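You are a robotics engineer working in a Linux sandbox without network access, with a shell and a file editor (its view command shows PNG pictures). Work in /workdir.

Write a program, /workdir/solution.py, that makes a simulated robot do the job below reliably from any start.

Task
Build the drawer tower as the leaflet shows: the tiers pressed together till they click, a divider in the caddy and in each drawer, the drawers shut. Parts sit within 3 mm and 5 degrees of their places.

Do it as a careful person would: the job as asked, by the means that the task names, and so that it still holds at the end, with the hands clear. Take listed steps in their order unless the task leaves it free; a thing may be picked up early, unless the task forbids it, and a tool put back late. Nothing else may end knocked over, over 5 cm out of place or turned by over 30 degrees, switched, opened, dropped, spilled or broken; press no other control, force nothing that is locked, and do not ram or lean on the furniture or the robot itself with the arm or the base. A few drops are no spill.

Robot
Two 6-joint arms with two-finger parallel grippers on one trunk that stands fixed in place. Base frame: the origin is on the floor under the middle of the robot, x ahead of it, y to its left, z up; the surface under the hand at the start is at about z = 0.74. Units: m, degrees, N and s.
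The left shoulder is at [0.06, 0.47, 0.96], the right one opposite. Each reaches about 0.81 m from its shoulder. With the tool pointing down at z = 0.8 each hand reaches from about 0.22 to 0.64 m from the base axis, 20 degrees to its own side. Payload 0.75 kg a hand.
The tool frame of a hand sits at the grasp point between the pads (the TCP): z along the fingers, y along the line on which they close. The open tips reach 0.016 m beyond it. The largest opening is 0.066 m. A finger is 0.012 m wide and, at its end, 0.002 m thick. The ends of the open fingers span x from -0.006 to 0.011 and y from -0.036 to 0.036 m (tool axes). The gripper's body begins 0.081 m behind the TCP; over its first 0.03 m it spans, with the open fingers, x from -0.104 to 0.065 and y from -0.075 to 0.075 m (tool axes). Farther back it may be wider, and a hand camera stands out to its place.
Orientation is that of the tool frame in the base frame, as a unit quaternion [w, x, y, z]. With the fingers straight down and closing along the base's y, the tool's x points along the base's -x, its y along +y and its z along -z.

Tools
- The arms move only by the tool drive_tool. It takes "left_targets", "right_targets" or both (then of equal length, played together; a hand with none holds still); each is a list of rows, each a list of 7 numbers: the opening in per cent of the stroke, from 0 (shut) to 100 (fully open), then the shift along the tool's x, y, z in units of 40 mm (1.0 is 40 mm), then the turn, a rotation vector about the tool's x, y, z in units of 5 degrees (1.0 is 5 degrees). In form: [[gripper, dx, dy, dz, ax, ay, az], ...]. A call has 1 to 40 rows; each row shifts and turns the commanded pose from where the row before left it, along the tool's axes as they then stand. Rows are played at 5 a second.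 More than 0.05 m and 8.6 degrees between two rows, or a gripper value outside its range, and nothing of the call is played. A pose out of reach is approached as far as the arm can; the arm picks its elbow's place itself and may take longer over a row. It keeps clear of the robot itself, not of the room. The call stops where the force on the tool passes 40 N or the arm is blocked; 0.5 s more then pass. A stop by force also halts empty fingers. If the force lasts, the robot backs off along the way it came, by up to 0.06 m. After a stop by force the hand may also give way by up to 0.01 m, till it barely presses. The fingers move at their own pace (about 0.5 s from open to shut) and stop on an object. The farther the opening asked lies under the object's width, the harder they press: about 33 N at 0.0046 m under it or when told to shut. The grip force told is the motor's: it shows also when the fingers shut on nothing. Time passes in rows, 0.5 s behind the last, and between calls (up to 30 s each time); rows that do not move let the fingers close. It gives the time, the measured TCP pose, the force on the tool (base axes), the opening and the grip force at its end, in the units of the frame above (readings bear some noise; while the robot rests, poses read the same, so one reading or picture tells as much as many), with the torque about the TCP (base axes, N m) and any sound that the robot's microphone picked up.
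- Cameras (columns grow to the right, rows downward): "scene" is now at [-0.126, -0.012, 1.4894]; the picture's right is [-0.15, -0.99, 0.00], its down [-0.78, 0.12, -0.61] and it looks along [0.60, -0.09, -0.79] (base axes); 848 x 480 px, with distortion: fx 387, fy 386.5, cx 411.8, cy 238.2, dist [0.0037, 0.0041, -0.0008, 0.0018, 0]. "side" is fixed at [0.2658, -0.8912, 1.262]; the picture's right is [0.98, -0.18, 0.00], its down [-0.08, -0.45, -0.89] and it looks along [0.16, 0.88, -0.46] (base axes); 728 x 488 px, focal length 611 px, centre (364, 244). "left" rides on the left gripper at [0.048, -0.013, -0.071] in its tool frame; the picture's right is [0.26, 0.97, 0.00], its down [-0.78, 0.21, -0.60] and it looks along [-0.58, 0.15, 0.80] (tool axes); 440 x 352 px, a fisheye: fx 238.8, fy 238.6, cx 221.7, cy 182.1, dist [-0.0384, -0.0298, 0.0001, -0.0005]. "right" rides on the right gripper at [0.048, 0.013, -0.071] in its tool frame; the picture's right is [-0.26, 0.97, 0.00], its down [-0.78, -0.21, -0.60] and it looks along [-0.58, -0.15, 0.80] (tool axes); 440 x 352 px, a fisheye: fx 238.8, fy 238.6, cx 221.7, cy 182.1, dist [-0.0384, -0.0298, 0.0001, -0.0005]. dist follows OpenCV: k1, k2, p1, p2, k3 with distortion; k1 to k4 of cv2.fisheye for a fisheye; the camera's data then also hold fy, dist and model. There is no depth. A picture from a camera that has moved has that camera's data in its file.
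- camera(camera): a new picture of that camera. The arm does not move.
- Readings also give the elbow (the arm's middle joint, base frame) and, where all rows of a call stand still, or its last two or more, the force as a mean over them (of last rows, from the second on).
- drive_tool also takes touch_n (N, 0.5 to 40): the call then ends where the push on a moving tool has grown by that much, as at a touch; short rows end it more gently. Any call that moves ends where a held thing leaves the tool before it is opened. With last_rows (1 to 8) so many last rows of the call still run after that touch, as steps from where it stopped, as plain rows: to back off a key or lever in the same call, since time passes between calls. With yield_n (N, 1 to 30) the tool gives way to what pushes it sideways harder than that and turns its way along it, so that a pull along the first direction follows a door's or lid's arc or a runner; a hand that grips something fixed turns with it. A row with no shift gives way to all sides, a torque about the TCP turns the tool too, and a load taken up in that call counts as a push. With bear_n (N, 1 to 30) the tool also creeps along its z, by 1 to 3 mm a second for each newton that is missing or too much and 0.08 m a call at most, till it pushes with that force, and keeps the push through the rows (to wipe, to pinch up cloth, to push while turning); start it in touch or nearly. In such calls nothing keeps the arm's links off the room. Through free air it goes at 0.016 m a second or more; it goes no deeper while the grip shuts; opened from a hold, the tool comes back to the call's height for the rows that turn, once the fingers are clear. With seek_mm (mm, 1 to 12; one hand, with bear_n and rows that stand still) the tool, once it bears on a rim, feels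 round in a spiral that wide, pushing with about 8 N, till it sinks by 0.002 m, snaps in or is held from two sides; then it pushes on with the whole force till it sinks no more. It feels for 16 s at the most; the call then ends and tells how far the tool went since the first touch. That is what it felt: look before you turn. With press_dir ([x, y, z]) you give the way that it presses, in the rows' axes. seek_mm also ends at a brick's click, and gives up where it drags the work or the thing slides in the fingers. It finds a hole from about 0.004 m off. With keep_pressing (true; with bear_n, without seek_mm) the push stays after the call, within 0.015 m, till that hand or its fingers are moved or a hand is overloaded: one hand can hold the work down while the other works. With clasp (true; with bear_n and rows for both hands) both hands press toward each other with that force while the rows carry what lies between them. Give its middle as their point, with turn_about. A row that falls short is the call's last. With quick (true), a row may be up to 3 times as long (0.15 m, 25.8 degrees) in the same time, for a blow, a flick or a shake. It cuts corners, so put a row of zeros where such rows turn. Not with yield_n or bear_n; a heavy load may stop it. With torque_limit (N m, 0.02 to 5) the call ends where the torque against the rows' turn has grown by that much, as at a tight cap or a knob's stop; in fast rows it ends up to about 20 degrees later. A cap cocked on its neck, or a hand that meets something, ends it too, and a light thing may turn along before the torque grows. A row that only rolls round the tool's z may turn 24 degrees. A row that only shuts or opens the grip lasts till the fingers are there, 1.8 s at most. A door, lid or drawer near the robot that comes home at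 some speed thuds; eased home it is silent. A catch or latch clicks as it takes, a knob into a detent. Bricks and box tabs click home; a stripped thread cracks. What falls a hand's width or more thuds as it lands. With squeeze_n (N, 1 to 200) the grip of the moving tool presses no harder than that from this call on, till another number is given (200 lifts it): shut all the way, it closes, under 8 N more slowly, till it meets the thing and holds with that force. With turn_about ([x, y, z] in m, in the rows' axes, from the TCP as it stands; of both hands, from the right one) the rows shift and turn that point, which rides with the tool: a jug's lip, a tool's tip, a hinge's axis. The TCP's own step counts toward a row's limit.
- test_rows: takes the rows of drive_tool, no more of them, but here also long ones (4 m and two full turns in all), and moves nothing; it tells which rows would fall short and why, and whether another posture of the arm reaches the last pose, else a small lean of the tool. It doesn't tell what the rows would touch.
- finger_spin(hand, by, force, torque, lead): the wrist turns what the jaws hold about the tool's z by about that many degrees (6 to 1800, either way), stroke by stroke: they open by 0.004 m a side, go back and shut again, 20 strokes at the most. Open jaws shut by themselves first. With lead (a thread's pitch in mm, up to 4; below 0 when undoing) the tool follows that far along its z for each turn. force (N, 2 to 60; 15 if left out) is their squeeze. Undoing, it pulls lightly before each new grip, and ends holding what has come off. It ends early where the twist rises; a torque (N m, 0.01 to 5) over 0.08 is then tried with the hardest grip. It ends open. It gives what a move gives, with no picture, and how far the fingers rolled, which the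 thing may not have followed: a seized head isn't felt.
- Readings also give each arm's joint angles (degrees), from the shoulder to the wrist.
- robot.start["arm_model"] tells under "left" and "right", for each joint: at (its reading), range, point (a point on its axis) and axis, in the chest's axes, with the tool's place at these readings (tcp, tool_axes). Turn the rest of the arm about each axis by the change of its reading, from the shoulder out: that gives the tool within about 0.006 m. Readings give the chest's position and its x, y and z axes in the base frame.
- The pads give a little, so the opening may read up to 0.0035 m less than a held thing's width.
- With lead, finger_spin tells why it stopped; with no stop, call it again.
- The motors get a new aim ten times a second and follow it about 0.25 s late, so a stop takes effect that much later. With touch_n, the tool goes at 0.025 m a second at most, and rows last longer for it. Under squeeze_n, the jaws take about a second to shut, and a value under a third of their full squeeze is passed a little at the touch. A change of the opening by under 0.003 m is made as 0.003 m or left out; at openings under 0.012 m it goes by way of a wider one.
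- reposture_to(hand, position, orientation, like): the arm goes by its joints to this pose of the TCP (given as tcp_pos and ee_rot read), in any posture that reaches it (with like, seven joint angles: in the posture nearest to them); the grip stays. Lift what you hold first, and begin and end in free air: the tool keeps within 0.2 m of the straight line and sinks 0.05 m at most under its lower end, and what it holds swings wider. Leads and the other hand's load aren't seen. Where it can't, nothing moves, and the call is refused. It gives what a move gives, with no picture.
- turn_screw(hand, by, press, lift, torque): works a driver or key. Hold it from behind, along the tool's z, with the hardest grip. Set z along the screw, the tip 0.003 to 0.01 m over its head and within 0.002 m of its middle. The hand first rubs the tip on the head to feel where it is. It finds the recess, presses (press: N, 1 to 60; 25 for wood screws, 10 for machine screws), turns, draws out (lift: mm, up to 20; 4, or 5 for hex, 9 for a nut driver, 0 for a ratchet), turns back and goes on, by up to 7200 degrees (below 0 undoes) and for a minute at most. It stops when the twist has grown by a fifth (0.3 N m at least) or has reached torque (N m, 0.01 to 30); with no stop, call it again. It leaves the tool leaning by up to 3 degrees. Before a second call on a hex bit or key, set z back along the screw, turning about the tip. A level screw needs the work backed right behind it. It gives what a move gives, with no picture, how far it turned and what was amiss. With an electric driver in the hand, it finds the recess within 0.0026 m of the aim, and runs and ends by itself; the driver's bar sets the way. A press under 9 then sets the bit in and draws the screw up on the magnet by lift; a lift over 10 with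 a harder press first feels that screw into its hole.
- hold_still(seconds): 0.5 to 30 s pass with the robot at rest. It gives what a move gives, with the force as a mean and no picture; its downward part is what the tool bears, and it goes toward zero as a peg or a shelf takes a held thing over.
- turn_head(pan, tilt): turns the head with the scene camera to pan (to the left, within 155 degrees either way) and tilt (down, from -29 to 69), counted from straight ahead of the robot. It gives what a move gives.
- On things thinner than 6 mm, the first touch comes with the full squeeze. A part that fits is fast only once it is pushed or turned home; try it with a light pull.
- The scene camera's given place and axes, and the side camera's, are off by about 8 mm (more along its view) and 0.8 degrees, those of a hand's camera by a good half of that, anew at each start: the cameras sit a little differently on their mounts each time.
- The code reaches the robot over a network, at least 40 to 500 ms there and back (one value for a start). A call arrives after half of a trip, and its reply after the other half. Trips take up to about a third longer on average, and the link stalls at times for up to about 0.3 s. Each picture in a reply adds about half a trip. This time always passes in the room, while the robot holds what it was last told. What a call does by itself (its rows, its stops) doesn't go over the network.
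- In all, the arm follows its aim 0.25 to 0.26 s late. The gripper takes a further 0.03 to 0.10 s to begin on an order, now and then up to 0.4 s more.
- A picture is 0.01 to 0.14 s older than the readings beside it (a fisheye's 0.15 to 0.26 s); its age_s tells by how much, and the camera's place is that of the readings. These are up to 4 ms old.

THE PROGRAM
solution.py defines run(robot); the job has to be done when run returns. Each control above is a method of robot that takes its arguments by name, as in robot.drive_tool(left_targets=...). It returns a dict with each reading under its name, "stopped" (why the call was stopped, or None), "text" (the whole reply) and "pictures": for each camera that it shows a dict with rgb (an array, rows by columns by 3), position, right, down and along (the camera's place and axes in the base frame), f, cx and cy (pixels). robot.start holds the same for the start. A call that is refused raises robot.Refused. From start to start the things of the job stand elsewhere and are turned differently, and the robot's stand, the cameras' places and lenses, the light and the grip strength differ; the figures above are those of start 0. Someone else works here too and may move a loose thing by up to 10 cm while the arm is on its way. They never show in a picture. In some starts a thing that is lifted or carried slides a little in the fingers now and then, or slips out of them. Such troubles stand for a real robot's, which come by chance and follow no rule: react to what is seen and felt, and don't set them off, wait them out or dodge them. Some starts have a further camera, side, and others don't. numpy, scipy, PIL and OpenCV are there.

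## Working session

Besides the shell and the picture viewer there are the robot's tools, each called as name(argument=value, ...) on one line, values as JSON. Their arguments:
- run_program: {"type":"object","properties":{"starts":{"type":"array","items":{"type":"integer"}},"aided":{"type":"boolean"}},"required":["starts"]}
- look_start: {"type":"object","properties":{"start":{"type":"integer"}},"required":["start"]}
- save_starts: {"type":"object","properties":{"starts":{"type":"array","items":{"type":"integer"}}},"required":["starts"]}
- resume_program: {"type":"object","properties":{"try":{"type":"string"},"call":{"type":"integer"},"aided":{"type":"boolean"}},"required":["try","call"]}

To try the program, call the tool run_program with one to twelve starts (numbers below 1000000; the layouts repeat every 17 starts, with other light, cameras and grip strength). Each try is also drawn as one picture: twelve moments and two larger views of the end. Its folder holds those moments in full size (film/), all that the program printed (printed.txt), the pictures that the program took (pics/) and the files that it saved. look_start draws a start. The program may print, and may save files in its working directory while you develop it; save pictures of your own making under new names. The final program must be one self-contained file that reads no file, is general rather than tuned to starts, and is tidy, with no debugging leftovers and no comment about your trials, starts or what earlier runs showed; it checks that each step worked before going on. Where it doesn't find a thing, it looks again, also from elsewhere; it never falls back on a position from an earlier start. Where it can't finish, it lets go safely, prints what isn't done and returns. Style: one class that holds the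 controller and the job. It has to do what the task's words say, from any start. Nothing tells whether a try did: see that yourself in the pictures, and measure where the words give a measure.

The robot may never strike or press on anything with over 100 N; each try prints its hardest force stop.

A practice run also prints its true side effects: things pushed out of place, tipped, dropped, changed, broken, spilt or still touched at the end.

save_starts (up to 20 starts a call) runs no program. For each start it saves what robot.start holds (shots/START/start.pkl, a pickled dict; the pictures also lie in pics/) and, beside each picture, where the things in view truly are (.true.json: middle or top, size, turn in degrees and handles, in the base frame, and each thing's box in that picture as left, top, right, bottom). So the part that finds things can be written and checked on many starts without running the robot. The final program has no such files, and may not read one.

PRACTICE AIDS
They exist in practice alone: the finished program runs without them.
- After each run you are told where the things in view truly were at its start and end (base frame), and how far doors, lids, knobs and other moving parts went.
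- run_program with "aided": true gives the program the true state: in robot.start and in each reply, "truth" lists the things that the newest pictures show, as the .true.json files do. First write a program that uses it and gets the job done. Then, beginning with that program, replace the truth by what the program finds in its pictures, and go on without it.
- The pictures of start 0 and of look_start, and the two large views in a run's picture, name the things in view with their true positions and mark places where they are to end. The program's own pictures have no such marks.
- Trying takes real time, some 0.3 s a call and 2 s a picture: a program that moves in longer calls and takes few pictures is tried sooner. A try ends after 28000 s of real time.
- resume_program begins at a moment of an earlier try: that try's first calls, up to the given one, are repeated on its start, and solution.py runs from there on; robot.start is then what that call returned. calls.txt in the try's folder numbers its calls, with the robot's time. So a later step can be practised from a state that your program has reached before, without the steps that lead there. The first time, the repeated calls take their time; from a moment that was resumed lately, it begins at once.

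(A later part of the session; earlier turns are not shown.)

```bash
cd /workdir && cat dev/src/5_handling.py
```

```text
    # ------------------------------------------------------------ taking and putting

    def all_grips(self, name, hands=HANDS):
        """The pinches of a part's walls, each with the tool's pose in the part's axes as its hold."""
        node, choices = self.nodes[name], []
        depth = {'holder': 7, 'purple divider': 11}.get(node.sort, 21)
        for rank, (x, y, rim, along) in enumerate(node.kind.walls):
            for hand, flip, lean in itertools.product(hands, (0, 180), (0, -10, 10, -20, 20, -30, 30, -40, 40)):
                hold = fingers_at(np.array([x, y, rim - depth]) * MM, (along + flip) * DEG, lean * DEG)
                choices.append(Record(hand=hand, hold=hold, cost=0.15 * min(rank, 3) + (lean / 30)**2))
        return choices

    def usable(self, name, T, choices, taking=False, limit=None):
        """Those grips that an arm reaches, clear of all else, when the part is at T; the best first."""
        world, fit = self.obstacles(moved={} if self.nodes[name].parent in HANDS else {name: T}), []
        for choice in sorted(choices, key=lambda choice: choice.cost):
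            q = self.posture(choice.hand, T @ choice.hold)
            if leeway(q) < (0 if taking else 4 * DEG):
                continue
            openings = (PINCH_OPEN if taking else RELEASE_OPEN,) + (() if 'divider' in name else (10 * MM,))
            room = [self.clearance(self.spheres(choice.hand, q, opening, False), world) for opening in openings]
            if min(room) > 2 * MM:
                cost = choice.cost + (max(0, 55 * DEG - q[2]) / (25 * DEG))**2 + max(0, 1 - room[0] / (6 * MM))
                fit.append(Record(**{**vars(choice), 'cost': cost + 0.3 * (q[5] / np.pi)**2}))
                if len(fit) == limit:
                    break
        return sorted(fit, key=lambda choice: choice.cost)

    def approach(self, name, wanted):
        """Brings open fingers over the best of the wanted grips, looking at the part on the way. Gives that grip."""
        choice = None
        for back in (70 * MM, 32 * MM, 32 * MM, 32 * MM):
            options = self.usable(name, self.place(name), wanted, True, 40)
            if not options:
                raise RuntimeError(f'there is no way to take the {name}')
            same = [c for c in options if choice and c.hand == choice.hand and c.hold is choice.hold]
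            choice = (same or options)[0]
            goal = self.place(name) @ choice.hold
            if np.linalg.norm((goal - self.place(OTHER[choice.hand]))[:3, 3]) < 0.35:
                self.park(OTHER[choice.hand])
            self.travel(choice.hand, self.posture(choice.hand, goal @ shift(z=-back)), STROKE)
            self.expect(choice.hand, name)
            if back < 50 * MM and (abs(gap(goal, self.place(name) @ choice.hold)) < spread(8, 6)).all():
                return choice
        raise RuntimeError(f'the {name} does not stay in place')

    def pinch(self, name, wanted):
        """Shuts the fingers on a part in the best of the wanted grips. Gives that grip as it has turned out."""
        choice = self.approach(name, wanted)
        hand, goal = choice.hand, self.place(name) @ choice.hold
        self.glide(hand, goal @ shift(z=-26 * MM), grip=PINCH_OPEN)
        self.glide(hand, goal @ shift(z=-7 * MM))
        self.creep(hand, goal, spread([2, 1.5, 2.01], 2))
        for _ in range(3):
            error = gap(goal, self.place(hand)) * [1, 0, 1, 0, 1, 0]
            opening = self.set_grip(hand, 0)
            if 0.8 * MM < opening < 9 * MM:
                choice.hold = nudge(choice.hold, error)
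                return choice
            self.set_grip(hand, PINCH_OPEN)
            if opening < 14 * MM or 'divider' not in name:
                break
            self.settle(hand, shift(z=5 * MM) @ self.place(hand), spread(1.5, 2))  # they have caught the holder
        self.nodes[name].sure = False
        raise RuntimeError(f'the fingers have missed the {name}')

    def lift(self, name, hand, hold, doubt):
        """Lifts a pinched part off its seat; the hold is known to about so many mm and degrees."""
        up = self.place(name)[:3, 2]
        self.add(name, hand, inv(hold), spread(0.2, 0.2), self.nodes[name].sort)
        self.nodes[name].taken = hold
        self.loosen(name, self.sliding(name, doubt, doubt))
        self.glide(hand, pose(p=up * 20 * MM) @ self.place(hand), 3 * MM)
        self.glide(hand, shift(z=25 * MM) @ self.place(hand) @ shift(z=-10 * MM))

    def pick(self, name, wanted):
        """Takes a part by the best of the wanted grips and lifts it."""
        choice = self.pinch(name, wanted)
        self.lift(name, choice.hand, choice.hold, 2.3)

    def sunk(self, name):
        """How far a part has slid down between the fingers since they took it."""
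        node = self.nodes[name]
        return (apply(inv(node.T), TIP) - apply(node.taken, TIP))[2]

    def board_handle(self):
        empty = [name for name in self.parts('holder') if not self.held(name)]
        if not empty:
            raise RuntimeError('there is no empty holder to move the board by')
        return min(empty, key=lambda name: np.linalg.norm(self.centre(name) - SHOULDER['left']))

    def board_swing(self, angle):
        """How the board moves, in its own axes, when it is drawn by its handle: about a point beyond its middle."""
        lever = self.nodes[self.board_handle()].T[:3, 3]
        pivot = pose(p=-lever * BOARD_DRAG**2 / (lever @ lever))
        return pivot @ turn('z', angle) @ inv(pivot)

    def after_swing(self, name, angle):
        return self.place('board') @ self.board_swing(angle) @ self.place(name, 'board') if angle else self.place(name)

    def grasp_handle(self, hand, holder, angle):
        """Pinches a holder end to end. The more the elbow is bent, the less of the force limit goes to its friction."""
        def postures(grip):
            return [self.posture(hand, self.after_swing(holder, a) @ grip.hold) for a in (0, angle)]

        world = self.obstacles()
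        grips = [grip for grip in self.all_grips(holder, (hand,)) if min(map(leeway, postures(grip))) > 2 * DEG
                 and self.clearance(self.spheres(hand, postures(grip)[0], STROKE), world) > 0]
        if not grips:
            raise RuntimeError('there is no way to move the board')
        hold = max(grips, key=lambda grip: postures(grip)[0][2] - 0.1 * abs(postures(grip)[0][5])).hold
        self.park(OTHER[hand])
        self.travel(hand, self.posture(hand, self.place(holder) @ shift(z=45 * MM) @ hold), STROKE)
        self.expect(hand, holder)
        self.glide(hand, self.place(holder) @ shift(z=14 * MM) @ hold)
        for height in (12 * MM, -1 * MM):
            self.creep(hand, self.place(holder) @ shift(z=height) @ hold, spread([2, 2, 2], 2))
        if self.set_grip(hand, 0) < 35 * MM:
            raise RuntimeError(f'the fingers have missed the {holder}')

    def swing_board(self, angle):
        """Swings the board till its left end stands nearer by that angle than at first, lifting a little to ease it.

        Away from the robot it goes only as far as the stretching arm takes it without strain.
        """
        hand, holder, away = 'left', self.board_handle(), angle < self.swung
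        self.grasp_handle(hand, holder, angle - self.swung)
        hold, felt = self.place(hand, holder), (0, 0, 5 if away else -5)
        for _ in range(30):
            if abs(angle - self.swung) < 0.3 * DEG or away and np.hypot(*felt[:2]) - 0.55 * felt[2] > 25.5:
                break
            step, before = np.clip(angle - self.swung, -0.5 * DEG, 0.5 * DEG), self.place(hand)[:3, 3]
            goal = self.after_swing(holder, step)
            way = (goal - self.place(holder))[:3, 3]
            goal = pose((goal @ hold)[:3, :3], before + way + [0, 0, 0.3 * MM * (felt[2] + 6)])
            felt = self.glide(hand, goal, 3 * MM)[f'{hand}_force']
            if self.arms[hand].opening < 35 * MM:
                break
            step *= (self.place(hand)[:3, 3] - before) @ way / (way @ way)
            self.nodes['board'].T = self.place('board') @ self.board_swing(step)
            self.swung += step
            self.loosen('board', np.diag(spread([3, 3, 0], [0, 0, 0.5])**2))
            self.assume(holder, hand, inv(hold), spread([1, 1, 1e3], 1e3))
        self.relax(hand)
        self.set_grip(hand, STROKE)
        self.glide(hand, shift(z=45 * MM) @ self.place(hand))
        self.resync(hand)
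        self.loosen('board', np.diag(spread([5, 5, 0], [0, 0, 1])**2))
        for name in self.loose():
            if 'divider' not in name:
                _, rise, tilt = self.lying(self.nodes[name].kind, self.centre(name)[:2])
                self.loosen(name, np.diag(spread([5, 5, rise], [tilt, tilt, 1 + tilt / 2])**2))
        self.see(self.snap(hand), holder)
        self.review()
        if angle - self.swung > DEG:
            raise RuntimeError('the board does not come along')

    def release(self, name, parent, height):
        """Lets go of a part that stands at that height in its new parent's axes, and draws the hand away."""
        hand = self.nodes[name].parent
        self.lay_flat(name, parent, height)
        self.set_grip(hand, RELEASE_OPEN)
        self.withdraw(hand)

    def withdraw(self, hand, distance=50 * MM):
        self.glide(hand, self.place(hand) @ shift(z=-distance), 10 * MM)
        self.resync(hand)

    def lower(self, name, goal):
        """Lowers a held part to a pose in short moves, or till it is felt to stand: it may hang lower than believed."""
        hand, least = self.nodes[name].parent, 12
        for _ in range(12):
            height = max(0, gap(goal, self.place(name))[2] - 5 * MM)
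            felt = self.glide(name, goal @ shift(z=height), 3 * MM)[f'{hand}_force'][2]
            if height == 0 or felt > least + 9:
                break
            least = min(least, felt)

    def stand(self, name, T):
        """Stands a held part on the board."""
        hand = self.nodes[name].parent
        self.travel(hand, self.posture(hand, T @ shift(z=36 * MM) @ self.place(hand, name)))
        self.settle(name, T @ shift(z=21 * MM), spread([3, 3, 4], 1.5))
        self.lower(name, T @ shift(z=-4 * MM))

    def put(self, name, T):
        """Sets a held box down on the board."""
        hand = self.nodes[name].parent
        self.stand(name, T)
        self.release(name, 'board', -self.nodes[name].kind.low[2])
        self.set_grip(hand, STROKE)
        self.expect(hand, name)

    def footprints(self, names):
        return {name: apply(self.place(name), self.nodes[name].kind.coarse.points) for name in names}

    @staticmethod
    def within(points, T, low, high):
        local = apply(inv(T), points)[:, :2]
        return ((local > low) & (local < high)).all(1).any()

    def on_board(self, T, margin):
        return (abs(apply(inv(self.place('board')), T[:3, 3])[:2]) < BOARD - margin).all()

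    def free_places(self, name, zones=()):
        """Poses for a part on free places of the board, off the tower's site and these zones; the handiest first."""
        kind, here, board = self.nodes[name].kind, self.place(name), self.place('board')
        taken = [points[::4] for points in self.footprints(set(self.parts()) - set(self.family(name))).values()]
        for T, (low, high) in [(self.site, SITE), *zones]:
            taken.append(apply(T, lattice(low + 5 * MM, high - 5 * MM, 0.02)))
        spots = apply(board, lattice(0.03 - BOARD, BOARD - 0.03, 0.012))
        reach = cdist(spots[:, :2], [SHOULDER[hand][:2] for hand in HANDS]).min(1)
        inside = (BOARD - abs(apply(inv(board), spots)[:, :2])).min(1)
        awkward = np.maximum(0, reach - 0.48) + np.maximum(0, 0.06 - inside)
        cost = np.linalg.norm(spots - here[:3, 3], axis=1) + 3 * awkward
        places = []
        for angle in np.arange(0, 360, 15) * DEG:
            axes = turn('z', angle)[:3, :2]
            low, high = (spots @ axes + end[:2] for end in (kind.low, kind.high))
            others = np.vstack(taken) @ axes
            room = np.maximum(low[:, None] - others, others - high[:, None]).max(2).min(1)
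            swing = abs((angle - heading(here) + np.pi) % (2 * np.pi) - np.pi)
            total = cost + 0.03 * swing + 15 * np.maximum(0, 18 * MM - room)
            places += [(total[k], *spots[k, :2], angle) for k in np.flatnonzero(room > 6 * MM)]
        return (self.level(*place[1:], -kind.low[2]) for place in sorted(places))

    def relocate(self, name, wanted, zones=()):
        """Puts a box on a free place, if it can be on one where one of the wanted grips takes it."""
        now = self.usable(name, self.place(name), self.all_grips(name), True)
        places = list(self.free_places(name, zones)) if now else []
        for T in itertools.chain((T for T in places if self.usable(name, T, wanted, True, 1)), places):
            both = self.usable(name, T, now, limit=12)
            if both:
                self.pick(name, both)
                return self.put(name, T)
        raise RuntimeError(f'there is no way to bring the {name} to a free place')

    def present_grip(self, name):
        hand = self.nodes[name].parent
        return [Record(hand=hand, hold=self.place(hand, name), cost=0)]

    def set_down(self, name):
        for T in self.free_places(name):
            if self.usable(name, T, self.present_grip(name)):
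                return self.put(name, T)
        raise RuntimeError(f'there is no free place for the {name}')

    def grips_for(self, name, uses, hands=HANDS, choices=None):
        choices = choices or self.all_grips(name, hands)
        for T in uses:
            choices = self.usable(name, T, choices)
        return choices

    def grip_will_do(self, name, uses):
        firm = self.sunk(name) < (4 if 'purple' in name else 8) * MM
        return firm and self.grips_for(name, uses, choices=self.present_grip(name))

    def regrip(self, name, uses):
        """Stands a divider on the board and shifts the parted fingers to a grip that will do at these poses."""
        hand = self.nodes[name].parent
        side = self.place(hand, name)[1, 1]
        alike = [grip for grip in self.all_grips(name, (hand,)) if grip.hold[1, 1] * side > 0]
        wanted = self.grips_for(name, uses, choices=alike)
        for T in self.free_places(name):
            if self.usable(name, T, self.present_grip(name)) and self.usable(name, T, wanted):
                hold = self.usable(name, T, wanted)[0].hold
                self.stand(name, T)
                self.lay_flat(name, 'board', 0)
                self.set_grip(hand, REGRIP_OPEN)
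                self.glide(hand, self.place(name) @ hold, 3 * MM)
                self.settle(hand, self.place(name) @ hold, spread([3, 2, 2], 3))
                self.set_grip(hand, 0)
                self.lift(name, hand, hold, 4)
                return self.see(self.snap(hand), name)
        raise RuntimeError(f'there is no free place for the {name}')

    def fetch(self, name, uses, hands=HANDS):
        """Gets a box into a grip that will do at all the poses where it is to be used."""
        if self.nodes[name].parent in HANDS:
            if self.nodes[name].parent in hands and self.grip_will_do(name, uses):
                return
            self.set_down(name)
        wanted = self.grips_for(name, uses, hands)
        if not self.usable(name, self.place(name), wanted, True, 1):
            self.relocate(name, wanted)
        self.pick(name, wanted)

    # ------------------------------------------------------------ fitting one part to another

    def spectate(self, name, target, poses, view):
        """Sets the other hand's camera to watch a held part, out of its way to these poses on the target.

        The view is (focus, azimuth, elevation, distance) in the target's axes.
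        """
        hand, T = self.nodes[name].parent, self.place(target)
        postures = [self.posture(hand, T @ local @ self.place(hand, name)) for local in poses]
        focus, azimuth, elevation, distance = view
        azimuth += (0, 20, -20)[self.troubles % 3]
        for way in (np.linspace(self.arms[hand].q, postures[0], 8)[5:-1], ()):
            coming = np.vstack([self.spheres(hand, q, RELEASE_OPEN) for q in (*way, *postures)])
            if self.watch(OTHER[hand], apply(T, focus), heading(T) + azimuth * DEG, elevation * DEG, distance, coming):
                return
        raise RuntimeError(f'the {OTHER[hand]} camera finds no place to look from')

    def bring(self, name, target, poses, view, own=False):
        """Brings a held part to the first of its poses on the target, with the other hand's camera watching."""
        hand = self.nodes[name].parent
        self.park(hand)
        self.spectate(name, target, poses, view)
        self.expect(OTHER[hand], target)
        self.travel(hand, self.posture(hand, self.place(target) @ poses[0] @ self.place(hand, name)))
        if self.parked(OTHER[hand]):
            self.spectate(name, target, poses, view)
        self.loosen(name, self.sliding(name, 1, 1))
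        self.observe(name, target, own)
        if self.sunk(name) > 8 * MM:
            raise RuntimeError(f'the {name} has slid in the fingers')

    def observe(self, name, target, own=False):
        """Measures a held part and its target together. Gives the part's pose in the target's axes.

        The holding hand's own camera sees too little of them to overrule the other one, so it only refines.
        """
        hand = self.nodes[name].parent
        scores = dict.fromkeys((name,) if self.covers(name, target) else (self.root(target), name), 0)
        for camera in (OTHER[hand], hand)[:1 + own]:
            pic = self.snap(camera)
            self.loosen(name, self.sliding(name, 0.15, 0.15))
            for part, score in scores.items():
                if score > GOOD_FIT + 0.05:
                    self.measure(pic, part, self.boxes(part))
                else:
                    scores[part] = max(score, self.see(pic, part))
        if not all(scores.values()):
            raise RuntimeError(f'the {min(scores, key=scores.get)} is not where it should be')
        return self.place(name, target)

    def covers(self, name, target):
        """Tells whether a tier hangs so close over another that it hides the rim."""
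        return name in TIERS and self.place(name, target)[2, 3] < TIER + 60 * MM

    def align(self, name, target, local, tolerance, own=False):
        """Moves a held part till the cameras show it at a pose on its target."""
        for _ in range(3):
            self.creep(name, self.place(target) @ local, tolerance)
            self.observe(name, target, own)
            if (abs(gap(self.place(name, target), local)) < 2.5 * tolerance).all():
                break

    def touched(self, name, target, mm=1.5):
        """After a contact both the held part and the tower may have given way."""
        root = self.root(target)
        self.loosen(name, self.sliding(name, 0.7, 1))
        self.loosen(root, self.sliding(root, mm, 1))
```

```bash
cd /workdir && cat dev/src/4_motion.py
```

```text
    # ------------------------------------------------------------ moving

    @staticmethod
    def read_joints(reply, hand):
        w, x, y, z = reply[f'{hand}_ee_rot']
        return joints(hand, pose(Rotation.from_quat([x, y, z, w]).as_matrix(), reply[f'{hand}_tcp_pos']))

    def take(self, reply):
        """Takes in a reply's readings. The farther an arm has moved, the less is known of its wandering errors."""
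        for hand, arm in self.arms.items():
            q = self.read_joints(reply, hand)
            arm.opening = reply[f'{hand}_opening']
            if np.linalg.norm(gap(chain(hand, q)[0], chain(hand, arm.q)[0]) / spread(0.3, 0.1)) > 1:
                kept = np.exp(-np.linalg.norm(q - arm.q) / 0.7 - 0.015)
                slots = slice(arm.slots.start + 6, arm.slots.stop)
                self.covariance[slots] *= kept
                self.covariance[:, slots] *= kept
                self.covariance[slots, slots] += np.diag((1 - kept**2) * WANDER**2)
                arm.bias[6:] *= kept
                arm.q = q
        heard = reply.get('heard') or ''
        self.clicks += heard.count('snap') - heard.count('pop')
        return reply

    def drive(self, hand, path, grip=None, **options):
        """Leads a hand through joint readings, aiming ahead of each joint by its friction. Gives the last reply.

        With grip, the jaws go evenly to that opening on the way.
        """
        arm = self.arms[hand]
        aims, last = [arm.aim], arm.q
        for q in path:
            step = np.where(((q - last) * arm.way > 0) | (abs(q - last) > 0.06 * DEG), q - last, 0)
            way = np.where(step != 0, np.sign(step), arm.way)
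            aim = aims[-1] + step + (way - arm.way) * arm.slack
            size = gap(chain(hand, aims[-1])[0], chain(hand, aim)[0]).reshape(2, 3)
            rows = int((np.linalg.norm(size, axis=1) / [0.04, 7 * DEG]).max()) + 1
            aims += list(np.linspace(aims[-1], aim, rows + 1)[1:])
            last, arm.way = last + step, way
        poses = [chain(hand, aim)[0] for aim in aims]
        grips = np.linspace(arm.grip, arm.grip if grip is None else grip, len(poses))
        rows = [np.r_[np.clip(100 * g / STROKE, 0, 100), gap(A, B) / spread(40, 5)].tolist()
                for g, A, B in zip(grips[1:], poses, poses[1:])]
        arm.aim, arm.grip = aims[-1], grips[-1]
        for i in range(0, len(rows), 40):
            reply = self.take(self.robot.drive_tool(**{f'{hand}_targets': rows[i:i + 40]}, **options))
            if reply['stopped'] or 'out of reach' in reply['text']:
                self.resync(hand)
                break
        self.check_grips()
        if reply['stopped'] and 'left the tool' not in reply['stopped']:
            raise RuntimeError(f'the {hand} arm stopped: {reply["stopped"]}')
        return reply

    def check_grips(self):
        """A part that has left the fingers is taken to lie below them till it is found."""
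        for hand, arm in self.arms.items():
            name = self.held(hand)
            if name and arm.opening < 0.8 * MM:
                self.suppose(name, self.nodes[name].sort, self.place(name), 15, 12)
                raise RuntimeError(f'the {name} has slipped out of the fingers')

    def resync(self, hand):
        """In free air the aim lies within friction of the readings."""
        arm = self.arms[hand]
        arm.aim = arm.q + SAG + arm.way * arm.slack

    def relax(self, hand):
        """Takes the aim of an arm that pushes back to where the arm is."""
        arm = self.arms[hand]
        self.drive(hand, np.linspace(arm.q, 2 * arm.q + SAG + arm.way * arm.slack - arm.aim, 7)[1:])

    def set_grip(self, hand, opening, rows=1):
        """Moves the jaws alone. Gives the opening that they reach."""
        self.drive(hand, [self.arms[hand].q] * rows, opening)
        return self.arms[hand].opening

    def posture(self, hand, T):
        """The joint readings at which the tool truly stands at T."""
        return joints(hand, T) - self.offsets(hand)

    def nearest_posture(self, hand, T):
        """As posture, but where a joint is at its limit the tool keeps its place and leans."""
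        q = self.posture(hand, T)
        if leeway(q) > -2 * DEG:
            return q
        return least_squares(lambda q: gap(T, chain(hand, q + self.offsets(hand))[0]) / spread(1, 10),
                             np.clip(q, LOWEST, HIGHEST), bounds=UTMOST).x

    def glide(self, name, goal, stride=8 * MM, **options):
        """Moves a hand, or what it holds, straight to a pose."""
        hand = name if name in HANDS else self.nodes[name].parent
        start, grip = self.place(name), self.place(hand, name)
        step = gap(start, goal)
        count = int(max(np.linalg.norm(step[:3]) / stride, np.linalg.norm(step[3:]) / (3 * DEG))) + 1
        path = [self.nearest_posture(hand, nudge(start, step * k / count) @ grip) for k in range(1, count + 1)]
        return self.drive(hand, path, **options)

    def trim(self, name, goal, tolerance):
        """One move of a hand, or what it holds, to a pose close by, unless that promises nothing. Tells if it moved.

        A small one uses only the joints that are worth it, since a joint that has to turn back does so unevenly.
        How far it then overshoots teaches its friction.
        """
        hand = name if name in HANDS else self.nodes[name].parent
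        arm, error = self.arms[hand], gap(self.place(name), goal) / tolerance
        effect, tries = self.sensitivity(name, None)[:, arm.slots][:, :6] / tolerance[:, None], []
        for used in list(itertools.product((1, 0), repeat=6))[:-1]:
            A = effect * used
            step = np.linalg.solve(A.T @ A + np.eye(6) / (10 * DEG)**2, A.T @ error)
            scatter = np.where(step * arm.way < 0, 0.08 * DEG + 0.25 * arm.slack, 0.07 * DEG)
            tries.append((((error - A @ step)**2).sum() + ((A * scatter)**2).sum(), step))
        left, step = min(tries, key=lambda tried: tried[0])
        if left > 0.75 * (error**2).sum():
            return False
        q, way = np.clip(arm.q + step, *UTMOST), arm.way
        self.drive(hand, [q])
        overshoot = np.clip((arm.q - q) * arm.way + 0.05 * DEG, -0.4 * DEG, 0.4 * DEG) * (arm.way != way)
        arm.slack = np.clip(arm.slack - [0.1, 0.25, 0.15, 0.08, 0.08, 0.08] * overshoot, 0.2 * SLACK, 2 * SLACK)
        return True

    def settle(self, name, goal, tolerance):
        """Brings a hand, or what it holds, within a tolerance of a pose by the readings."""
        for _ in range(4):
            if (abs(gap(self.place(name), goal)) < tolerance).all() or not self.trim(name, goal, tolerance):
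                break

    def creep(self, name, goal, tolerance, stride=4 * MM):
        """Goes to a pose in short moves, each of which also takes out what the last one erred."""
        start = self.place(name)
        way = apply(inv(goal), start[:3, 3]) * (tolerance[:3] == tolerance[:3].max())
        count = int(np.linalg.norm(way) / stride + 0.5)
        for k in range(count - 1, -1, -1):
            self.trim(name, goal @ pose(p=way * k / count), tolerance)
        self.settle(name, goal, tolerance)

    def obstacles(self, arm=None, moved=None):
        """What a hand has to keep clear of: the parts that lie about, some maybe moved, and the given arm."""
        places = {name: self.place(name) for name in self.parts() if self.nodes[self.root(name)].parent not in HANDS}
        places.update(moved or {})
        blocks = [(inv(T), low, high) for name, T in places.items()
                  for low, high in zip(self.nodes[name].kind.fine.low, self.nodes[name].kind.fine.high)]
        board = inv(self.place('board')) if 'board' in self.nodes else None
        blocks.append((pose(), [-1, -1, 0], [0.18, 1, 0.84]))
        if board is not None:
            blocks.append((inv(self.backdrop), [-0.4, 0, 0], [0.4, 1, 0.27]))
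        frames, low, high = map(np.array, zip(*blocks))
        return Record(frames=frames, middle=(low + high) / 2, half=(high - low) / 2, board=board,
                      spheres=self.spheres(arm, self.arms[arm].q, self.arms[arm].grip) if arm else np.zeros((0, 4)))

    def spheres(self, hand, q, opening, loaded=True):
        """Spheres in the base frame that stand for an arm and what it holds."""
        T, places, _ = chain(hand, q + self.offsets(hand))
        spheres, name = hand_spheres(opening), self.held(hand)
        if name and loaded:
            points = apply(self.nodes[name].T, self.nodes[name].kind.coarse.points[::3])
            spheres = np.vstack([spheres, np.c_[points, np.zeros(len(points))]])
        return np.vstack([np.c_[apply(T, spheres[:, :3]), spheres[:, 3]], arm_spheres(places)])

    @staticmethod
    def clearance(spheres, world):
        """The least distance from the spheres to the obstacles."""
        points, radii = spheres[:, :3], spheres[:, 3]
        local = points @ world.frames[:, :3, :3].transpose(0, 2, 1) + (world.frames[:, :3, 3] - world.middle)[:, None]
        room = np.linalg.norm(np.maximum(abs(local) - world.half[:, None], 0), axis=2).min(0)
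        floor = np.full(len(points), BOARD_TOP - BOARD_THICKNESS)
        if world.board is not None:
            u, v, _ = apply(world.board, points).T
            floor[(abs(u) < BOARD[0]) & (abs(v) < BOARD[1])] = BOARD_TOP
            floor[(radii > 0) & (v > 0) & ((abs(u) > BOARD[0]) | (v > BOARD[1]))] = BOARD_TOP + 0.06
        room = np.minimum(np.minimum(room, points[:, 2] - floor), 0.66 - abs(points[:, 1]))
        if len(world.spheres):
            room = np.minimum(room, (cdist(points, world.spheres[:, :3]) - world.spheres[:, 3]).min(1) - 10 * MM)
        return (room - radii).min()

    def route(self, hand, goal, grip=None):
        """A path to a posture that keeps clear of everything, as little lifted as will do; None if there is none."""
        arm, world = self.arms[hand], self.obstacles(OTHER[hand])

        def room(q):
            return self.clearance(self.spheres(hand, q, max(arm.grip, arm.opening, grip or 0)), world)

        def raised(q, amount):
            return q + np.array([0, -1, 0, 0, 1, 0]) * amount * DEG

        def drawn_back(q, amount):
            return joints(hand, shift(z=4 * amount * MM) @ chain(hand, q)[0] @ shift(z=-4 * amount * MM))

        ends, best = [(q, room(q) - 3 * MM) for q in (arm.q, goal)], (-np.inf, None)
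        lifts = sorted(itertools.product((0, 5, 10, 18, 28), repeat=2), key=sum)
        for detour, lift, (a, b) in itertools.product(([], [self.parking(hand)]), (raised, drawn_back), lifts):
            corners = [arm.q, *np.clip([lift(arm.q, a), *detour, lift(goal, b)], *UTMOST), goal]
            path = [q for p, r in zip(corners, corners[1:]) if abs(r - p).max() > 1e-6
                    for q in np.linspace(p, r, int(np.linalg.norm((r - p) / [3, 3, 4, 7, 6, 7]) / DEG) + 2)[1:]]
            spare = np.inf
            for q in path:
                wanted, free = min(0.03, *(least + 0.06 * np.linalg.norm(q - end) for end, least in ends)), room(q)
                spare = min(spare, (free - wanted) * (1 if wanted > 25 * MM else 3))
                if spare < best[0] or free < min(wanted - 7 * MM, 8 * MM):
                    break
            else:
                if spare > 0:
                    return path or [goal]
                if spare > best[0] + 2 * MM:
                    best = spare, path
        return best[1]

    def in_free_air(self, hand):
        arm = self.arms[hand]
        return self.clearance(self.spheres(hand, arm.q, arm.opening), self.obstacles()) > 12 * MM

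    def travel(self, hand, goal, grip=None):
        """Takes a hand through free air to a posture; the other arm makes way if it must."""
        other, met = OTHER[hand], False
        for _ in range(4):
            path = self.route(hand, goal, grip)
            if (met or path is None) and not self.parked(other) and self.in_free_air(other):
                for arm in (other, hand, other):
                    self.drive(arm, self.route(arm, self.parking(arm)) or [self.arms[arm].q])
                path = self.route(hand, goal, grip)
            if path is None:
                raise RuntimeError(f'the {hand} arm finds no free way')
            met = 'other arm' in self.drive(hand, path, grip)['text']
            if len(path) > 3:
                self.resync(hand)
            if (abs(gap(chain(hand, self.arms[hand].q)[0], chain(hand, goal)[0])) < spread(14, 4)).all():
                return
        raise RuntimeError(f'the {hand} arm does not arrive')

    @staticmethod
    def parking(hand):
        return joints(hand, shift(0.33, 0.44 * np.sign(SHOULDER[hand][1]), 1.08) @ turn('y', -15 * DEG) @ DOWN)

    def parked(self, hand):
        return abs(self.arms[hand].q - self.parking(hand)).max() < 5 * DEG

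    def park(self, *hands):
        for hand in hands or HANDS:
            if not self.parked(hand):
                self.travel(hand, self.parking(hand))

    def watch(self, hand, target, azimuth, elevation, distance, coming=()):
        """Puts a hand's camera where it sees a point from about that direction, clear of the spheres to come.

        Tells whether there is such a place.
        """
        world = self.obstacles(OTHER[hand])
        if len(coming):
            world.spheres = coming
        mount = self.place(f'{hand} camera', hand)
        thick = world.spheres[world.spheres[:, 3] > 0]
        views = itertools.product(range(-90, 91, 15), (0, -10, 10, 20, 30), (0, 0.025, 0.05, 0.09), range(-90, 91, 18))
        for swing, tilt, back, roll in sorted(views, key=lambda v: np.linalg.norm(np.divide(v, (25, 12, 0.03, 90)))):
            sight = pose(p=target) @ turn('z', azimuth + swing * DEG) @ turn('y', np.pi / 2 + elevation + tilt * DEG)
            camera = sight @ shift(z=-distance - back) @ turn('z', roll * DEG + np.pi / 2) @ turn('x', -20 * DEG)
            q = self.posture(hand, camera @ inv(mount))
            if leeway(q) < 3 * DEG or any(self.clearance(self.spheres(hand, q, opening), world) < room
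                                          for opening, room in ((STROKE, 0.02), (STROKE / 3, 0.01))):
                continue
            ray = np.linspace(camera[:3, 3], target, 12)
            if (cdist(ray, thick[:, :3]) > thick[:, 3] + 0.015).all():
                self.travel(hand, q, 0 if self.held(hand) else STROKE)
                return True
        return False
```

```bash
cd /workdir && cat dev/src/3_belief.py
```

```text
# ---------------------------------------------------------------- the controller and the job

PARTS = {'white casing': 1, 'caddy': 1, 'pink casing': 1, 'teal casing': 1, 'drawer': 3,
         'purple divider': 3, 'yellow divider': 1}
TIERS = ('white casing', 'pink casing', 'teal casing', 'caddy')
BASE = TIERS[0]
TRIES = 8
FAIR_FIT, GOOD_FIT = 0.42, 0.5
CLEAR_LEAD = 0.12              # how much better a box has to fit one way round than the other
PINCH_OPEN, RELEASE_OPEN, REGRIP_OPEN = 28 * MM, 16 * MM, 8 * MM
OUT, AJAR = 128 * MM, 22 * MM  # how far a drawer stands out before it enters, and when it is let go
SHUT = shift(0, -1 * MM, FLOOR)  # a shut drawer's pose in its casing
SITE, LANE = np.array([[[-64, -70], [64, 78]], [[-60, -214], [60, -58]]]) * MM  # kept free, in the tower's axes
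# A divider's slots: how far back they are, the height of their ribs, and that of the rim above them.
SLOT = {'shut drawer': np.array([1, 30.5, 43.5]) * MM, 'caddy': np.array([8, 42.5, 51]) * MM}


class TowerBuilder:
    """Keeps a belief about the arms, cameras and parts, moves the arms by it, and does the leaflet's steps."""

    def __init__(self, robot):
        self.robot = robot
        self.covariance = np.zeros((0, 0))
        self.nodes = {}
        self.arms = {}
        self.head = pose()
        self.site = self.backdrop = None
        self.done = self.troubles = self.clicks = self.swung = 0
        for hand in HANDS:
            q = self.read_joints(robot.start, hand)
            self.arms[hand] = Record(q=q, aim=q, way=np.zeros(6), slack=SLACK, opening=robot.start[f'{hand}_opening'],
                                     grip=STROKE, bias=np.zeros(12), slots=self.extend(np.r_[OFFSET, WANDER]))
            mount = inv(chain(hand, q)[0]) @ prepare(robot.start['pictures'][hand]).read
            self.add(f'{hand} camera', hand, mount, spread(4, 0.5))
        self.add('scene camera', 'head', pose(), spread(9, 0.8))

    # ------------------------------------------------------------ belief: a tree of poses with one covariance

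    def extend(self, deviations):
        n = len(self.covariance)
        self.covariance = np.pad(self.covariance, (0, len(deviations)))
        self.covariance[n:, n:] = np.diag(deviations**2)
        return slice(n, n + len(deviations))

    def add(self, name, parent, T, deviations, kind=None):
        """Enters a thing at the pose T in its parent's axes, forgetting all that was known of it."""
        slots = self.nodes[name].slots if name in self.nodes else self.extend(deviations)
        self.covariance[slots] = self.covariance[:, slots] = 0
        self.covariance[slots, slots] = np.diag(deviations**2)
        self.nodes[name] = Record(parent=parent, T=T, slots=slots, kind=KINDS.get(kind), sort=kind, sure=True, lead=1)

    def linearised(self, name):
        """A thing's pose in the base frame, and how it moves with the errors of the belief."""
        if name in self.nodes:
            node = self.nodes[name]
            T, J = self.linearised(node.parent)
            T = T @ node.T
            J[:, node.slots] += adjoint(T)
            return T, J
        J = np.zeros((6, len(self.covariance)))
        if name not in HANDS:
            return (self.head if name == 'head' else pose()), J
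        arm = self.arms[name]
        T, places, axes = chain(name, arm.q + self.offsets(name))
        J[:, arm.slots] = np.tile(np.c_[np.cross(places, axes), axes].T, 2)
        return T, J

    def offsets(self, hand):
        return self.arms[hand].bias.reshape(2, 6).sum(0)

    def place(self, name, frame=None):
        return inv(self.linearised(frame)[0]) @ self.linearised(name)[0]

    def sensitivity(self, name, frame):
        T, J = self.linearised(name)
        return adjoint(inv(T)) @ (J - self.linearised(frame)[1])

    def doubt(self, name, frame):
        H = self.sensitivity(name, frame)
        return H @ self.covariance @ H.T

    def fuse(self, name, frame, T, information, evidence=0):
        """Takes in a measurement that a thing lies at T in the axes of another."""
        H = self.sensitivity(name, frame)
        gain = self.covariance @ H.T @ np.linalg.inv(information @ self.doubt(name, frame) + np.eye(6))
        change = gain @ (information @ gap(self.place(name, frame), T) + evidence)
        self.covariance -= gain @ information @ H @ self.covariance
        self.covariance = (self.covariance + self.covariance.T) / 2
        for node in self.nodes.values():
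            node.T = nudge(node.T, change[node.slots])
        for arm in self.arms.values():
            arm.bias = arm.bias + change[arm.slots]

    def assume(self, name, frame, T, deviations):
        self.fuse(name, frame, T, np.diag(deviations**-2))

    def sliding(self, name, mm, degrees):
        """The covariance of a slide by about that much: between the pads if the thing is held, else on its seat."""
        node = self.nodes[name]
        if node.parent not in HANDS:
            return np.diag(spread(mm * np.array([1, 1, 0.05]), degrees * np.array([0.05, 0.05, 1]))**2)
        carry = adjoint(inv(node.T)) * spread(mm * np.array([1, 0.08, 1]), degrees * np.array([0.15, 1, 0.15]))
        return carry @ carry.T

    def loosen(self, name, covariance):
        slots = self.nodes[name].slots
        self.covariance[slots, slots] += covariance

    def attach(self, name, parent):
        """From now on the thing moves with this parent."""
        node, change = self.nodes[name], np.eye(len(self.covariance))
        change[node.slots] = self.sensitivity(name, parent)
        self.covariance = change @ self.covariance @ change.T
        node.T, node.parent = self.place(name, parent), parent

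    def lay_flat(self, name, parent, height):
        """The thing stands level in its parent's axes, with its origin at that height."""
        self.attach(name, parent)
        self.loosen(name, np.diag(spread([1.5, 1.5, 5], [5, 5, 1.5])**2))
        T = self.nodes[name].T
        self.assume(name, parent, shift(*T[:2, 3], height) @ turn('z', heading(T)),
                    spread([1e3, 1e3, 0.2], [0.15, 0.15, 1e3]))

    def parts(self, sort=None):
        return [name for name, node in self.nodes.items() if node.kind and sort in (None, node.sort)]

    def family(self, name):
        """A thing and all that rides on it."""
        children = [child for child in self.parts() if self.nodes[child].parent == name]
        return [name] + [part for child in children for part in self.family(child)]

    def boxes(self, name):
        """A thing and the boxes that ride on it."""
        return [part for part in self.family(name) if part == name or 'divider' not in part]

    def root(self, name):
        parent = self.nodes[name].parent
        return self.root(parent) if parent in self.parts() else name

    def held(self, holder, sort=None):
        """What a hand or a part holds, if anything."""
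        return next((name for name in self.parts(sort) if self.nodes[name].parent == holder), None)

    def loose(self, sort=None):
        """The parts that stand on the board or in their holders."""
        return [name for name in self.parts(sort) if self.nodes[name].sort != 'holder'
                and self.nodes[name].parent in ('board', *self.parts('holder'))]

    def centre(self, name):
        kind = self.nodes[name].kind
        return apply(self.place(name), (kind.low + kind.high) / 2)

    def lying(self, kind, xy):
        """The likely height of a loose part at that place, and how unsure its height and tilt are."""
        inside = (BOARD - abs(apply(inv(self.place('board')), [*xy, BOARD_TOP])[:2])).min()
        if inside > 25 * MM:
            return -kind.low[2], 0.3, 0.2
        return -kind.low[2] - BOARD_THICKNESS * np.clip(0.3 - inside / 0.1, 0, 1), 5, 4

    def suppose(self, name, sort, T, mm, degrees):
        """Enters a loose part as standing at about the place and heading of T, yet to be seen from close by."""
        height, rise, tilt = self.lying(KINDS[sort], T[:2, 3])
        self.add(name, 'board', inv(self.place('board')) @ self.level(*T[:2, 3], heading(T), height),
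                 spread([mm, mm, rise], [tilt, tilt, degrees]), sort)
        self.nodes[name].sure, self.nodes[name].lead = False, 0

    def level(self, x, y, angle, height):
        """A level pose on the board, given in the base frame."""
        board = self.place('board')
        local = inv(board) @ shift(x, y, BOARD_TOP) @ turn('z', angle)
        return board @ shift(*local[:2, 3], height) @ turn('z', heading(local))

    # ------------------------------------------------------------ looking

    def snap(self, camera):
        time.sleep(0.25)  # a picture is up to that much older than its readings
        pic = prepare(self.robot.camera(camera=camera)['pictures'][camera])
        pic.camera = f'{camera} camera'
        if camera == 'scene':
            self.head = pic.read
            return pic
        for side, back in itertools.product((-1, 1), range(0, 44, 4)):
            piece = (FINGER[back:back + 8] + [0, self.arms[camera].opening / 2, 0]) * [1, side, 1]
            outline = cv2.convexHull(project(pic, apply(self.place(camera, pic.camera), piece)).astype(np.int32))
            cv2.polylines(cv2.fillConvexPoly(pic.blind, outline, 1), [outline], True, 1, 7)
        return pic

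    def calibrate(self, hand, pic):
        """Learns where a hand's camera sits from the fingertips in its picture."""
        camera = f'{hand} camera'
        mount = self.place(camera, hand)
        error, contrast = locate_fingertips(pic, mount, self.arms[hand].opening)
        if contrast > 0.22:
            tip = pose(p=TIP)
            carry = adjoint(inv(tip))
            self.fuse(hand, camera, inv(mount) @ pose(p=error), carry.T @ np.diag(spread(0.8, 1e3)**-2) @ carry)
        return contrast > 0.22

    def neighbours(self, pic, T, group):
        """The things that may hide a group which lies at T in the camera's axes."""
        seen = [(self.nodes[name].kind, self.place(name, pic.camera)) for name in self.parts() if name not in group]
        return [(kind, place) for kind, place in seen if np.linalg.norm(place[:3, 3] - T[:3, 3]) < 0.2]

    def fit(self, pic, group, stray=0, step=pose()):
        """Fits a rigid group of things to a picture, about a step from where the first is believed to be."""
        T = self.place(group[0], pic.camera)
        covariance = self.doubt(group[0], pic.camera) + np.diag(spread(1.2, 0.8)**2) + stray
        return locate(pic, [(self.nodes[name].kind, self.place(name, group[0])) for name in group],
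                      self.neighbours(pic, T, group), [T @ step], covariance)

    def orient(self, pic, name):
        """Weighs whether a box stands as believed or turned half round, and turns the belief if so."""
        node = self.nodes[name]
        if node.lead > CLEAR_LEAD or 'divider' in name:
            return
        half = node.kind.half_turn
        fits = [self.fit(pic, [name], step=step) for step in (pose(), half)]
        if all(fits) and max(fit.score for fit in fits) > GOOD_FIT:
            node.lead += fits[0].score - fits[1].score
        if node.lead < 0:
            node.T, node.lead = node.T @ half, -node.lead
            carry = np.eye(len(self.covariance))
            carry[node.slots, node.slots] = adjoint(half)
            self.covariance = carry @ self.covariance @ carry.T

    def measure(self, pic, name, group=None, stray=None):
        """Fits a thing to a picture and takes the result in. Gives the fit's score, or 0 if it was not seen.

        With stray, a covariance, it is also sought that much farther off, and if it is held, farther down.
        """
        group, held = group or self.family(name), self.nodes[name].parent in HANDS
        fit, strayed = self.fit(pic, group), False
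        score = fit.score if fit else 0
        good, better = (0.66, 0.12) if 'divider' in name else (0.72, 0.06)
        if stray is not None and score < good:
            wider = self.fit(pic, group, stray, shift(z=-4 * MM * held))
            if wider and wider.score > max(GOOD_FIT, score + better):
                fit, strayed = wider, True
        if fit is None or fit.score < FAIR_FIT:
            return 0

        def surprise():
            step = gap(self.place(name, pic.camera), fit.T)
            both = fit.information @ self.doubt(name, pic.camera) + np.eye(6)
            return step @ np.linalg.solve(both, fit.information @ step)

        if strayed or (stray is not None and held and surprise() > 25):
            self.loosen(self.root(name), stray)
        trust = min(1, 20 / (surprise() + 1e-9))**2
        self.fuse(name, pic.camera, fit.T, trust * fit.information, trust * fit.evidence)
        return fit.score

    def see(self, pic, name):
        """Measures a part with the boxes that it belongs to, allowing for slides. Gives the score, as measure does."""
        root = self.root(name)
        if self.nodes[root].sort == 'holder':
            return self.measure(pic, name, stray=np.diag(spread([14, 4, 0], [0, 0, 3])**2))
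        stray = self.sliding(root, 10, 8) if 'divider' in root else self.sliding(root, 7, 5)
        return self.measure(pic, root, self.boxes(root), stray)

    def expect(self, camera, name):
        """Measures a part in a new picture; if it is not there, it has to be found anew."""
        pic = self.snap(camera)
        self.orient(pic, name)
        if not self.see(pic, name):
            self.nodes[self.root(name)].sure = False
            raise RuntimeError(f'the {name} is not where it should be')

    def in_view(self, pic, name):
        """The share of a thing that is neither outside the picture nor behind the robot's fingers."""
        points = apply(self.place(name, pic.camera), self.nodes[name].kind.coarse.points)
        return (in_sight(pic, project(pic, points)) & (points[:, 2] > 0.01)).mean()

    def inspect(self, name):
        """Looks closely at a loose thing with a hand's camera, and at its neighbours in the same picture."""
        node = self.nodes[name]
        hand = min(HANDS, key=lambda h: np.linalg.norm(self.centre(name) - SHOULDER[h]) + 0.25 * bool(self.held(h)))
        for swing, elevation in ((0, 50), (35, 60), (-35, 45)):
            T, target = self.place(name), self.centre(name)
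            x, y, _ = T[:3, 1] * np.sign(T[:3, 1] @ (target - SHOULDER[hand]))
            if not self.watch(hand, target, np.arctan2(y, x) + swing * DEG, elevation * DEG, 0.22):
                continue
            pic = self.snap(hand)
            seen = {part: apply(inv(self.place(pic.camera)), self.centre(part)) for part in self.loose()}
            for part in sorted(seen, key=lambda part: np.linalg.norm(seen[part]) + ('divider' in part)):
                distance = np.linalg.norm(seen[part])
                close = distance < 0.29 and seen[part][2] > 0.7 * distance
                if part == name or (close and self.in_view(pic, part) > 0.6):
                    self.orient(pic, part)
                    if self.see(pic, part) > (FAIR_FIT if 'divider' in part else GOOD_FIT + 0.05):
                        self.nodes[part].sure = True
            if node.sure and (node.lead > CLEAR_LEAD or 'divider' in name):
                break
        return node.sure

    def detect(self, pic, sort, count):
        """The likeliest places of boxes of one sort that no known thing accounts for, as fits to a picture."""
        kind, camera, board = KINDS[sort], self.place(pic.camera), self.place('board')
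        unsure = [name for name in self.loose() if not self.nodes[name].sure]
        known = [self.centre(name)[:2] for name in self.loose() if name not in unsure and 'divider' not in name]
        mask = coloured(colour_map(pic, camera, BOARD_TOP + 0.02, board), kind.colour)
        fits = []
        for xy in blobs(mask * np.interp(outside(board), [0.07, 0.125], [1, 0.3]), 0.05, count + 4):
            height, _, tilt = self.lying(kind, xy)
            guesses = [inv(camera) @ shift(*xy, BOARD_TOP + height) @ turn('z', a) for a in np.arange(0, 360, 20) * DEG]
            if all(np.linalg.norm(xy - place) > 0.06 for place in known):
                fits.append(locate(pic, [(kind, pose())], self.neighbours(pic, guesses[0], unsure), guesses,
                                   np.diag(spread([12, 12, 3], [2 + tilt / 2] * 2 + [8])**2)))
        return sorted((fit for fit in fits if fit and fit.size > 20 and fit.score > 0.45), key=lambda fit: -fit.score)

    def spot_dividers(self, pic, sort, known):
        """The poses of the strips of a divider's colour that a picture shows on the board, but for the known parts."""
        board, taken, found = self.place('board'), [self.centre(name)[:2] for name in known], []
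        colours = colour_map(pic, self.place(pic.camera), BOARD_TOP + 0.6 * KINDS[sort].high[2], board)
        for xy, angle in strips(coloured(colours, KINDS[sort].colour) * (outside(board) < 0)):
            if all(np.linalg.norm(place - xy) > 0.025 for place in taken):
                taken.append(xy)
                found.append(self.level(*xy, angle, 0))
        return found

    def enter(self, name, sort, pic, fit):
        """Enters a loose part where a fit shows it."""
        self.suppose(name, sort, self.place(pic.camera) @ fit.T, 30, 10)
        self.fuse(name, pic.camera, fit.T, fit.information / 4)

    def new_name(self, sort):
        return sort if PARTS[sort] == 1 else f'{sort} {len(self.parts(sort)) + 1}'

    def missing(self):
        """How many parts of each sort have not been seen yet."""
        return {sort: count - len(self.parts(sort)) for sort, count in PARTS.items() if len(self.parts(sort)) < count}

    def survey(self, pic):
        """Enters the boxes, and the dividers in their holders, that a picture shows and that are still wanted."""
        missing = self.missing()
        boxes = [(fit, sort) for sort, count in missing.items() if 'divider' not in sort
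                 for fit in self.detect(pic, sort, count)]
        for fit, sort in sorted(boxes, key=lambda box: -box[0].score):
            xy = (self.place(pic.camera) @ fit.T)[:2, 3]
            taken = [self.centre(name)[:2] for name in self.loose() if 'divider' not in name]
            if sort in self.missing() and all(np.linalg.norm(place - xy) >= 0.075 for place in taken):
                self.enter(self.new_name(sort), sort, pic, fit)
        for sort in filter(lambda sort: 'divider' in sort, missing):
            for T in self.spot_dividers(pic, sort, self.parts(sort))[:missing[sort]]:
                name = self.new_name(sort)
                holder = f'holder of {name}'
                self.add(holder, 'board', inv(self.place('board')) @ T, spread([30, 30, 0.2], [0.2, 0.2, 5]), 'holder')
                self.assume(holder, pic.camera, self.place(holder, pic.camera), spread([4, 4, 1e3], 1e3))
                self.add(name, holder, pose(), spread([0.5, 0.3, 0.2], [1, 0.2, 0.3]), sort)
                self.nodes[name].sure = False

    def overviews(self):
        """Pictures of the work: from the head, and then from each hand over its half of the board."""
        self.park()
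        yield self.snap('scene')
        for hand, side in zip(HANDS, (-1, 1)):
            if self.watch(hand, apply(self.place('board'), [side * 0.17, 0, 0]), side * 40 * DEG, 65 * DEG, 0.36):
                yield self.snap(hand)
                self.park()

    def sightings(self, pic, name):
        """The poses at which a picture may show a lost part, the likeliest first."""
        node, last, camera = self.nodes[name], self.place(name), self.place(pic.camera)
        if 'divider' in name:
            return self.spot_dividers(pic, node.sort, set(self.parts(node.sort)) - {name})
        found = [(fit.score - min(0.2, np.linalg.norm(gap(camera @ fit.T, last)[:2])), camera @ fit.T)
                 for fit in self.detect(pic, node.sort, PARTS[node.sort])]
        return [min(T, T @ node.kind.half_turn, key=lambda T: abs(gap(T, last)[5]))
                for worth, T in sorted(found, key=lambda pair: -pair[0]) if worth > 0.36]

    def find(self, name):
        """Seeks a part that has been moved or has fallen, in overviews and where it was last."""
        node, last = self.nodes[name], self.place(name)
        if (len(self.family(name)) > 1 or node.T[2, 3] > TIER or 'divider' in name) and self.inspect(name):
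            return True
        if len(self.family(name)) > 1:
            self.park()
            self.measure(self.snap('scene'), name, stray=self.sliding(name, 50, 10))
            return self.inspect(name)
        for pic in self.overviews():
            for T in self.sightings(pic, name)[:2]:
                self.suppose(name, node.sort, T, 8, 5)
                if self.inspect(name):
                    return True
            self.suppose(name, node.sort, last, 15, 12)
            if self.inspect(name):
                return True
        return False

    def review(self):
        """Looks over the board, and finds anew whatever is no longer where it was."""
        self.park()
        pic = self.snap('scene')
        for name in self.loose():
            if 'divider' not in name and self.nodes[name].sure:
                self.nodes[name].sure = self.measure(pic, name) > GOOD_FIT
        for name in self.loose():
            if not self.nodes[name].sure and not self.find(name):
                raise RuntimeError(f'the {name} is nowhere to be found')
```

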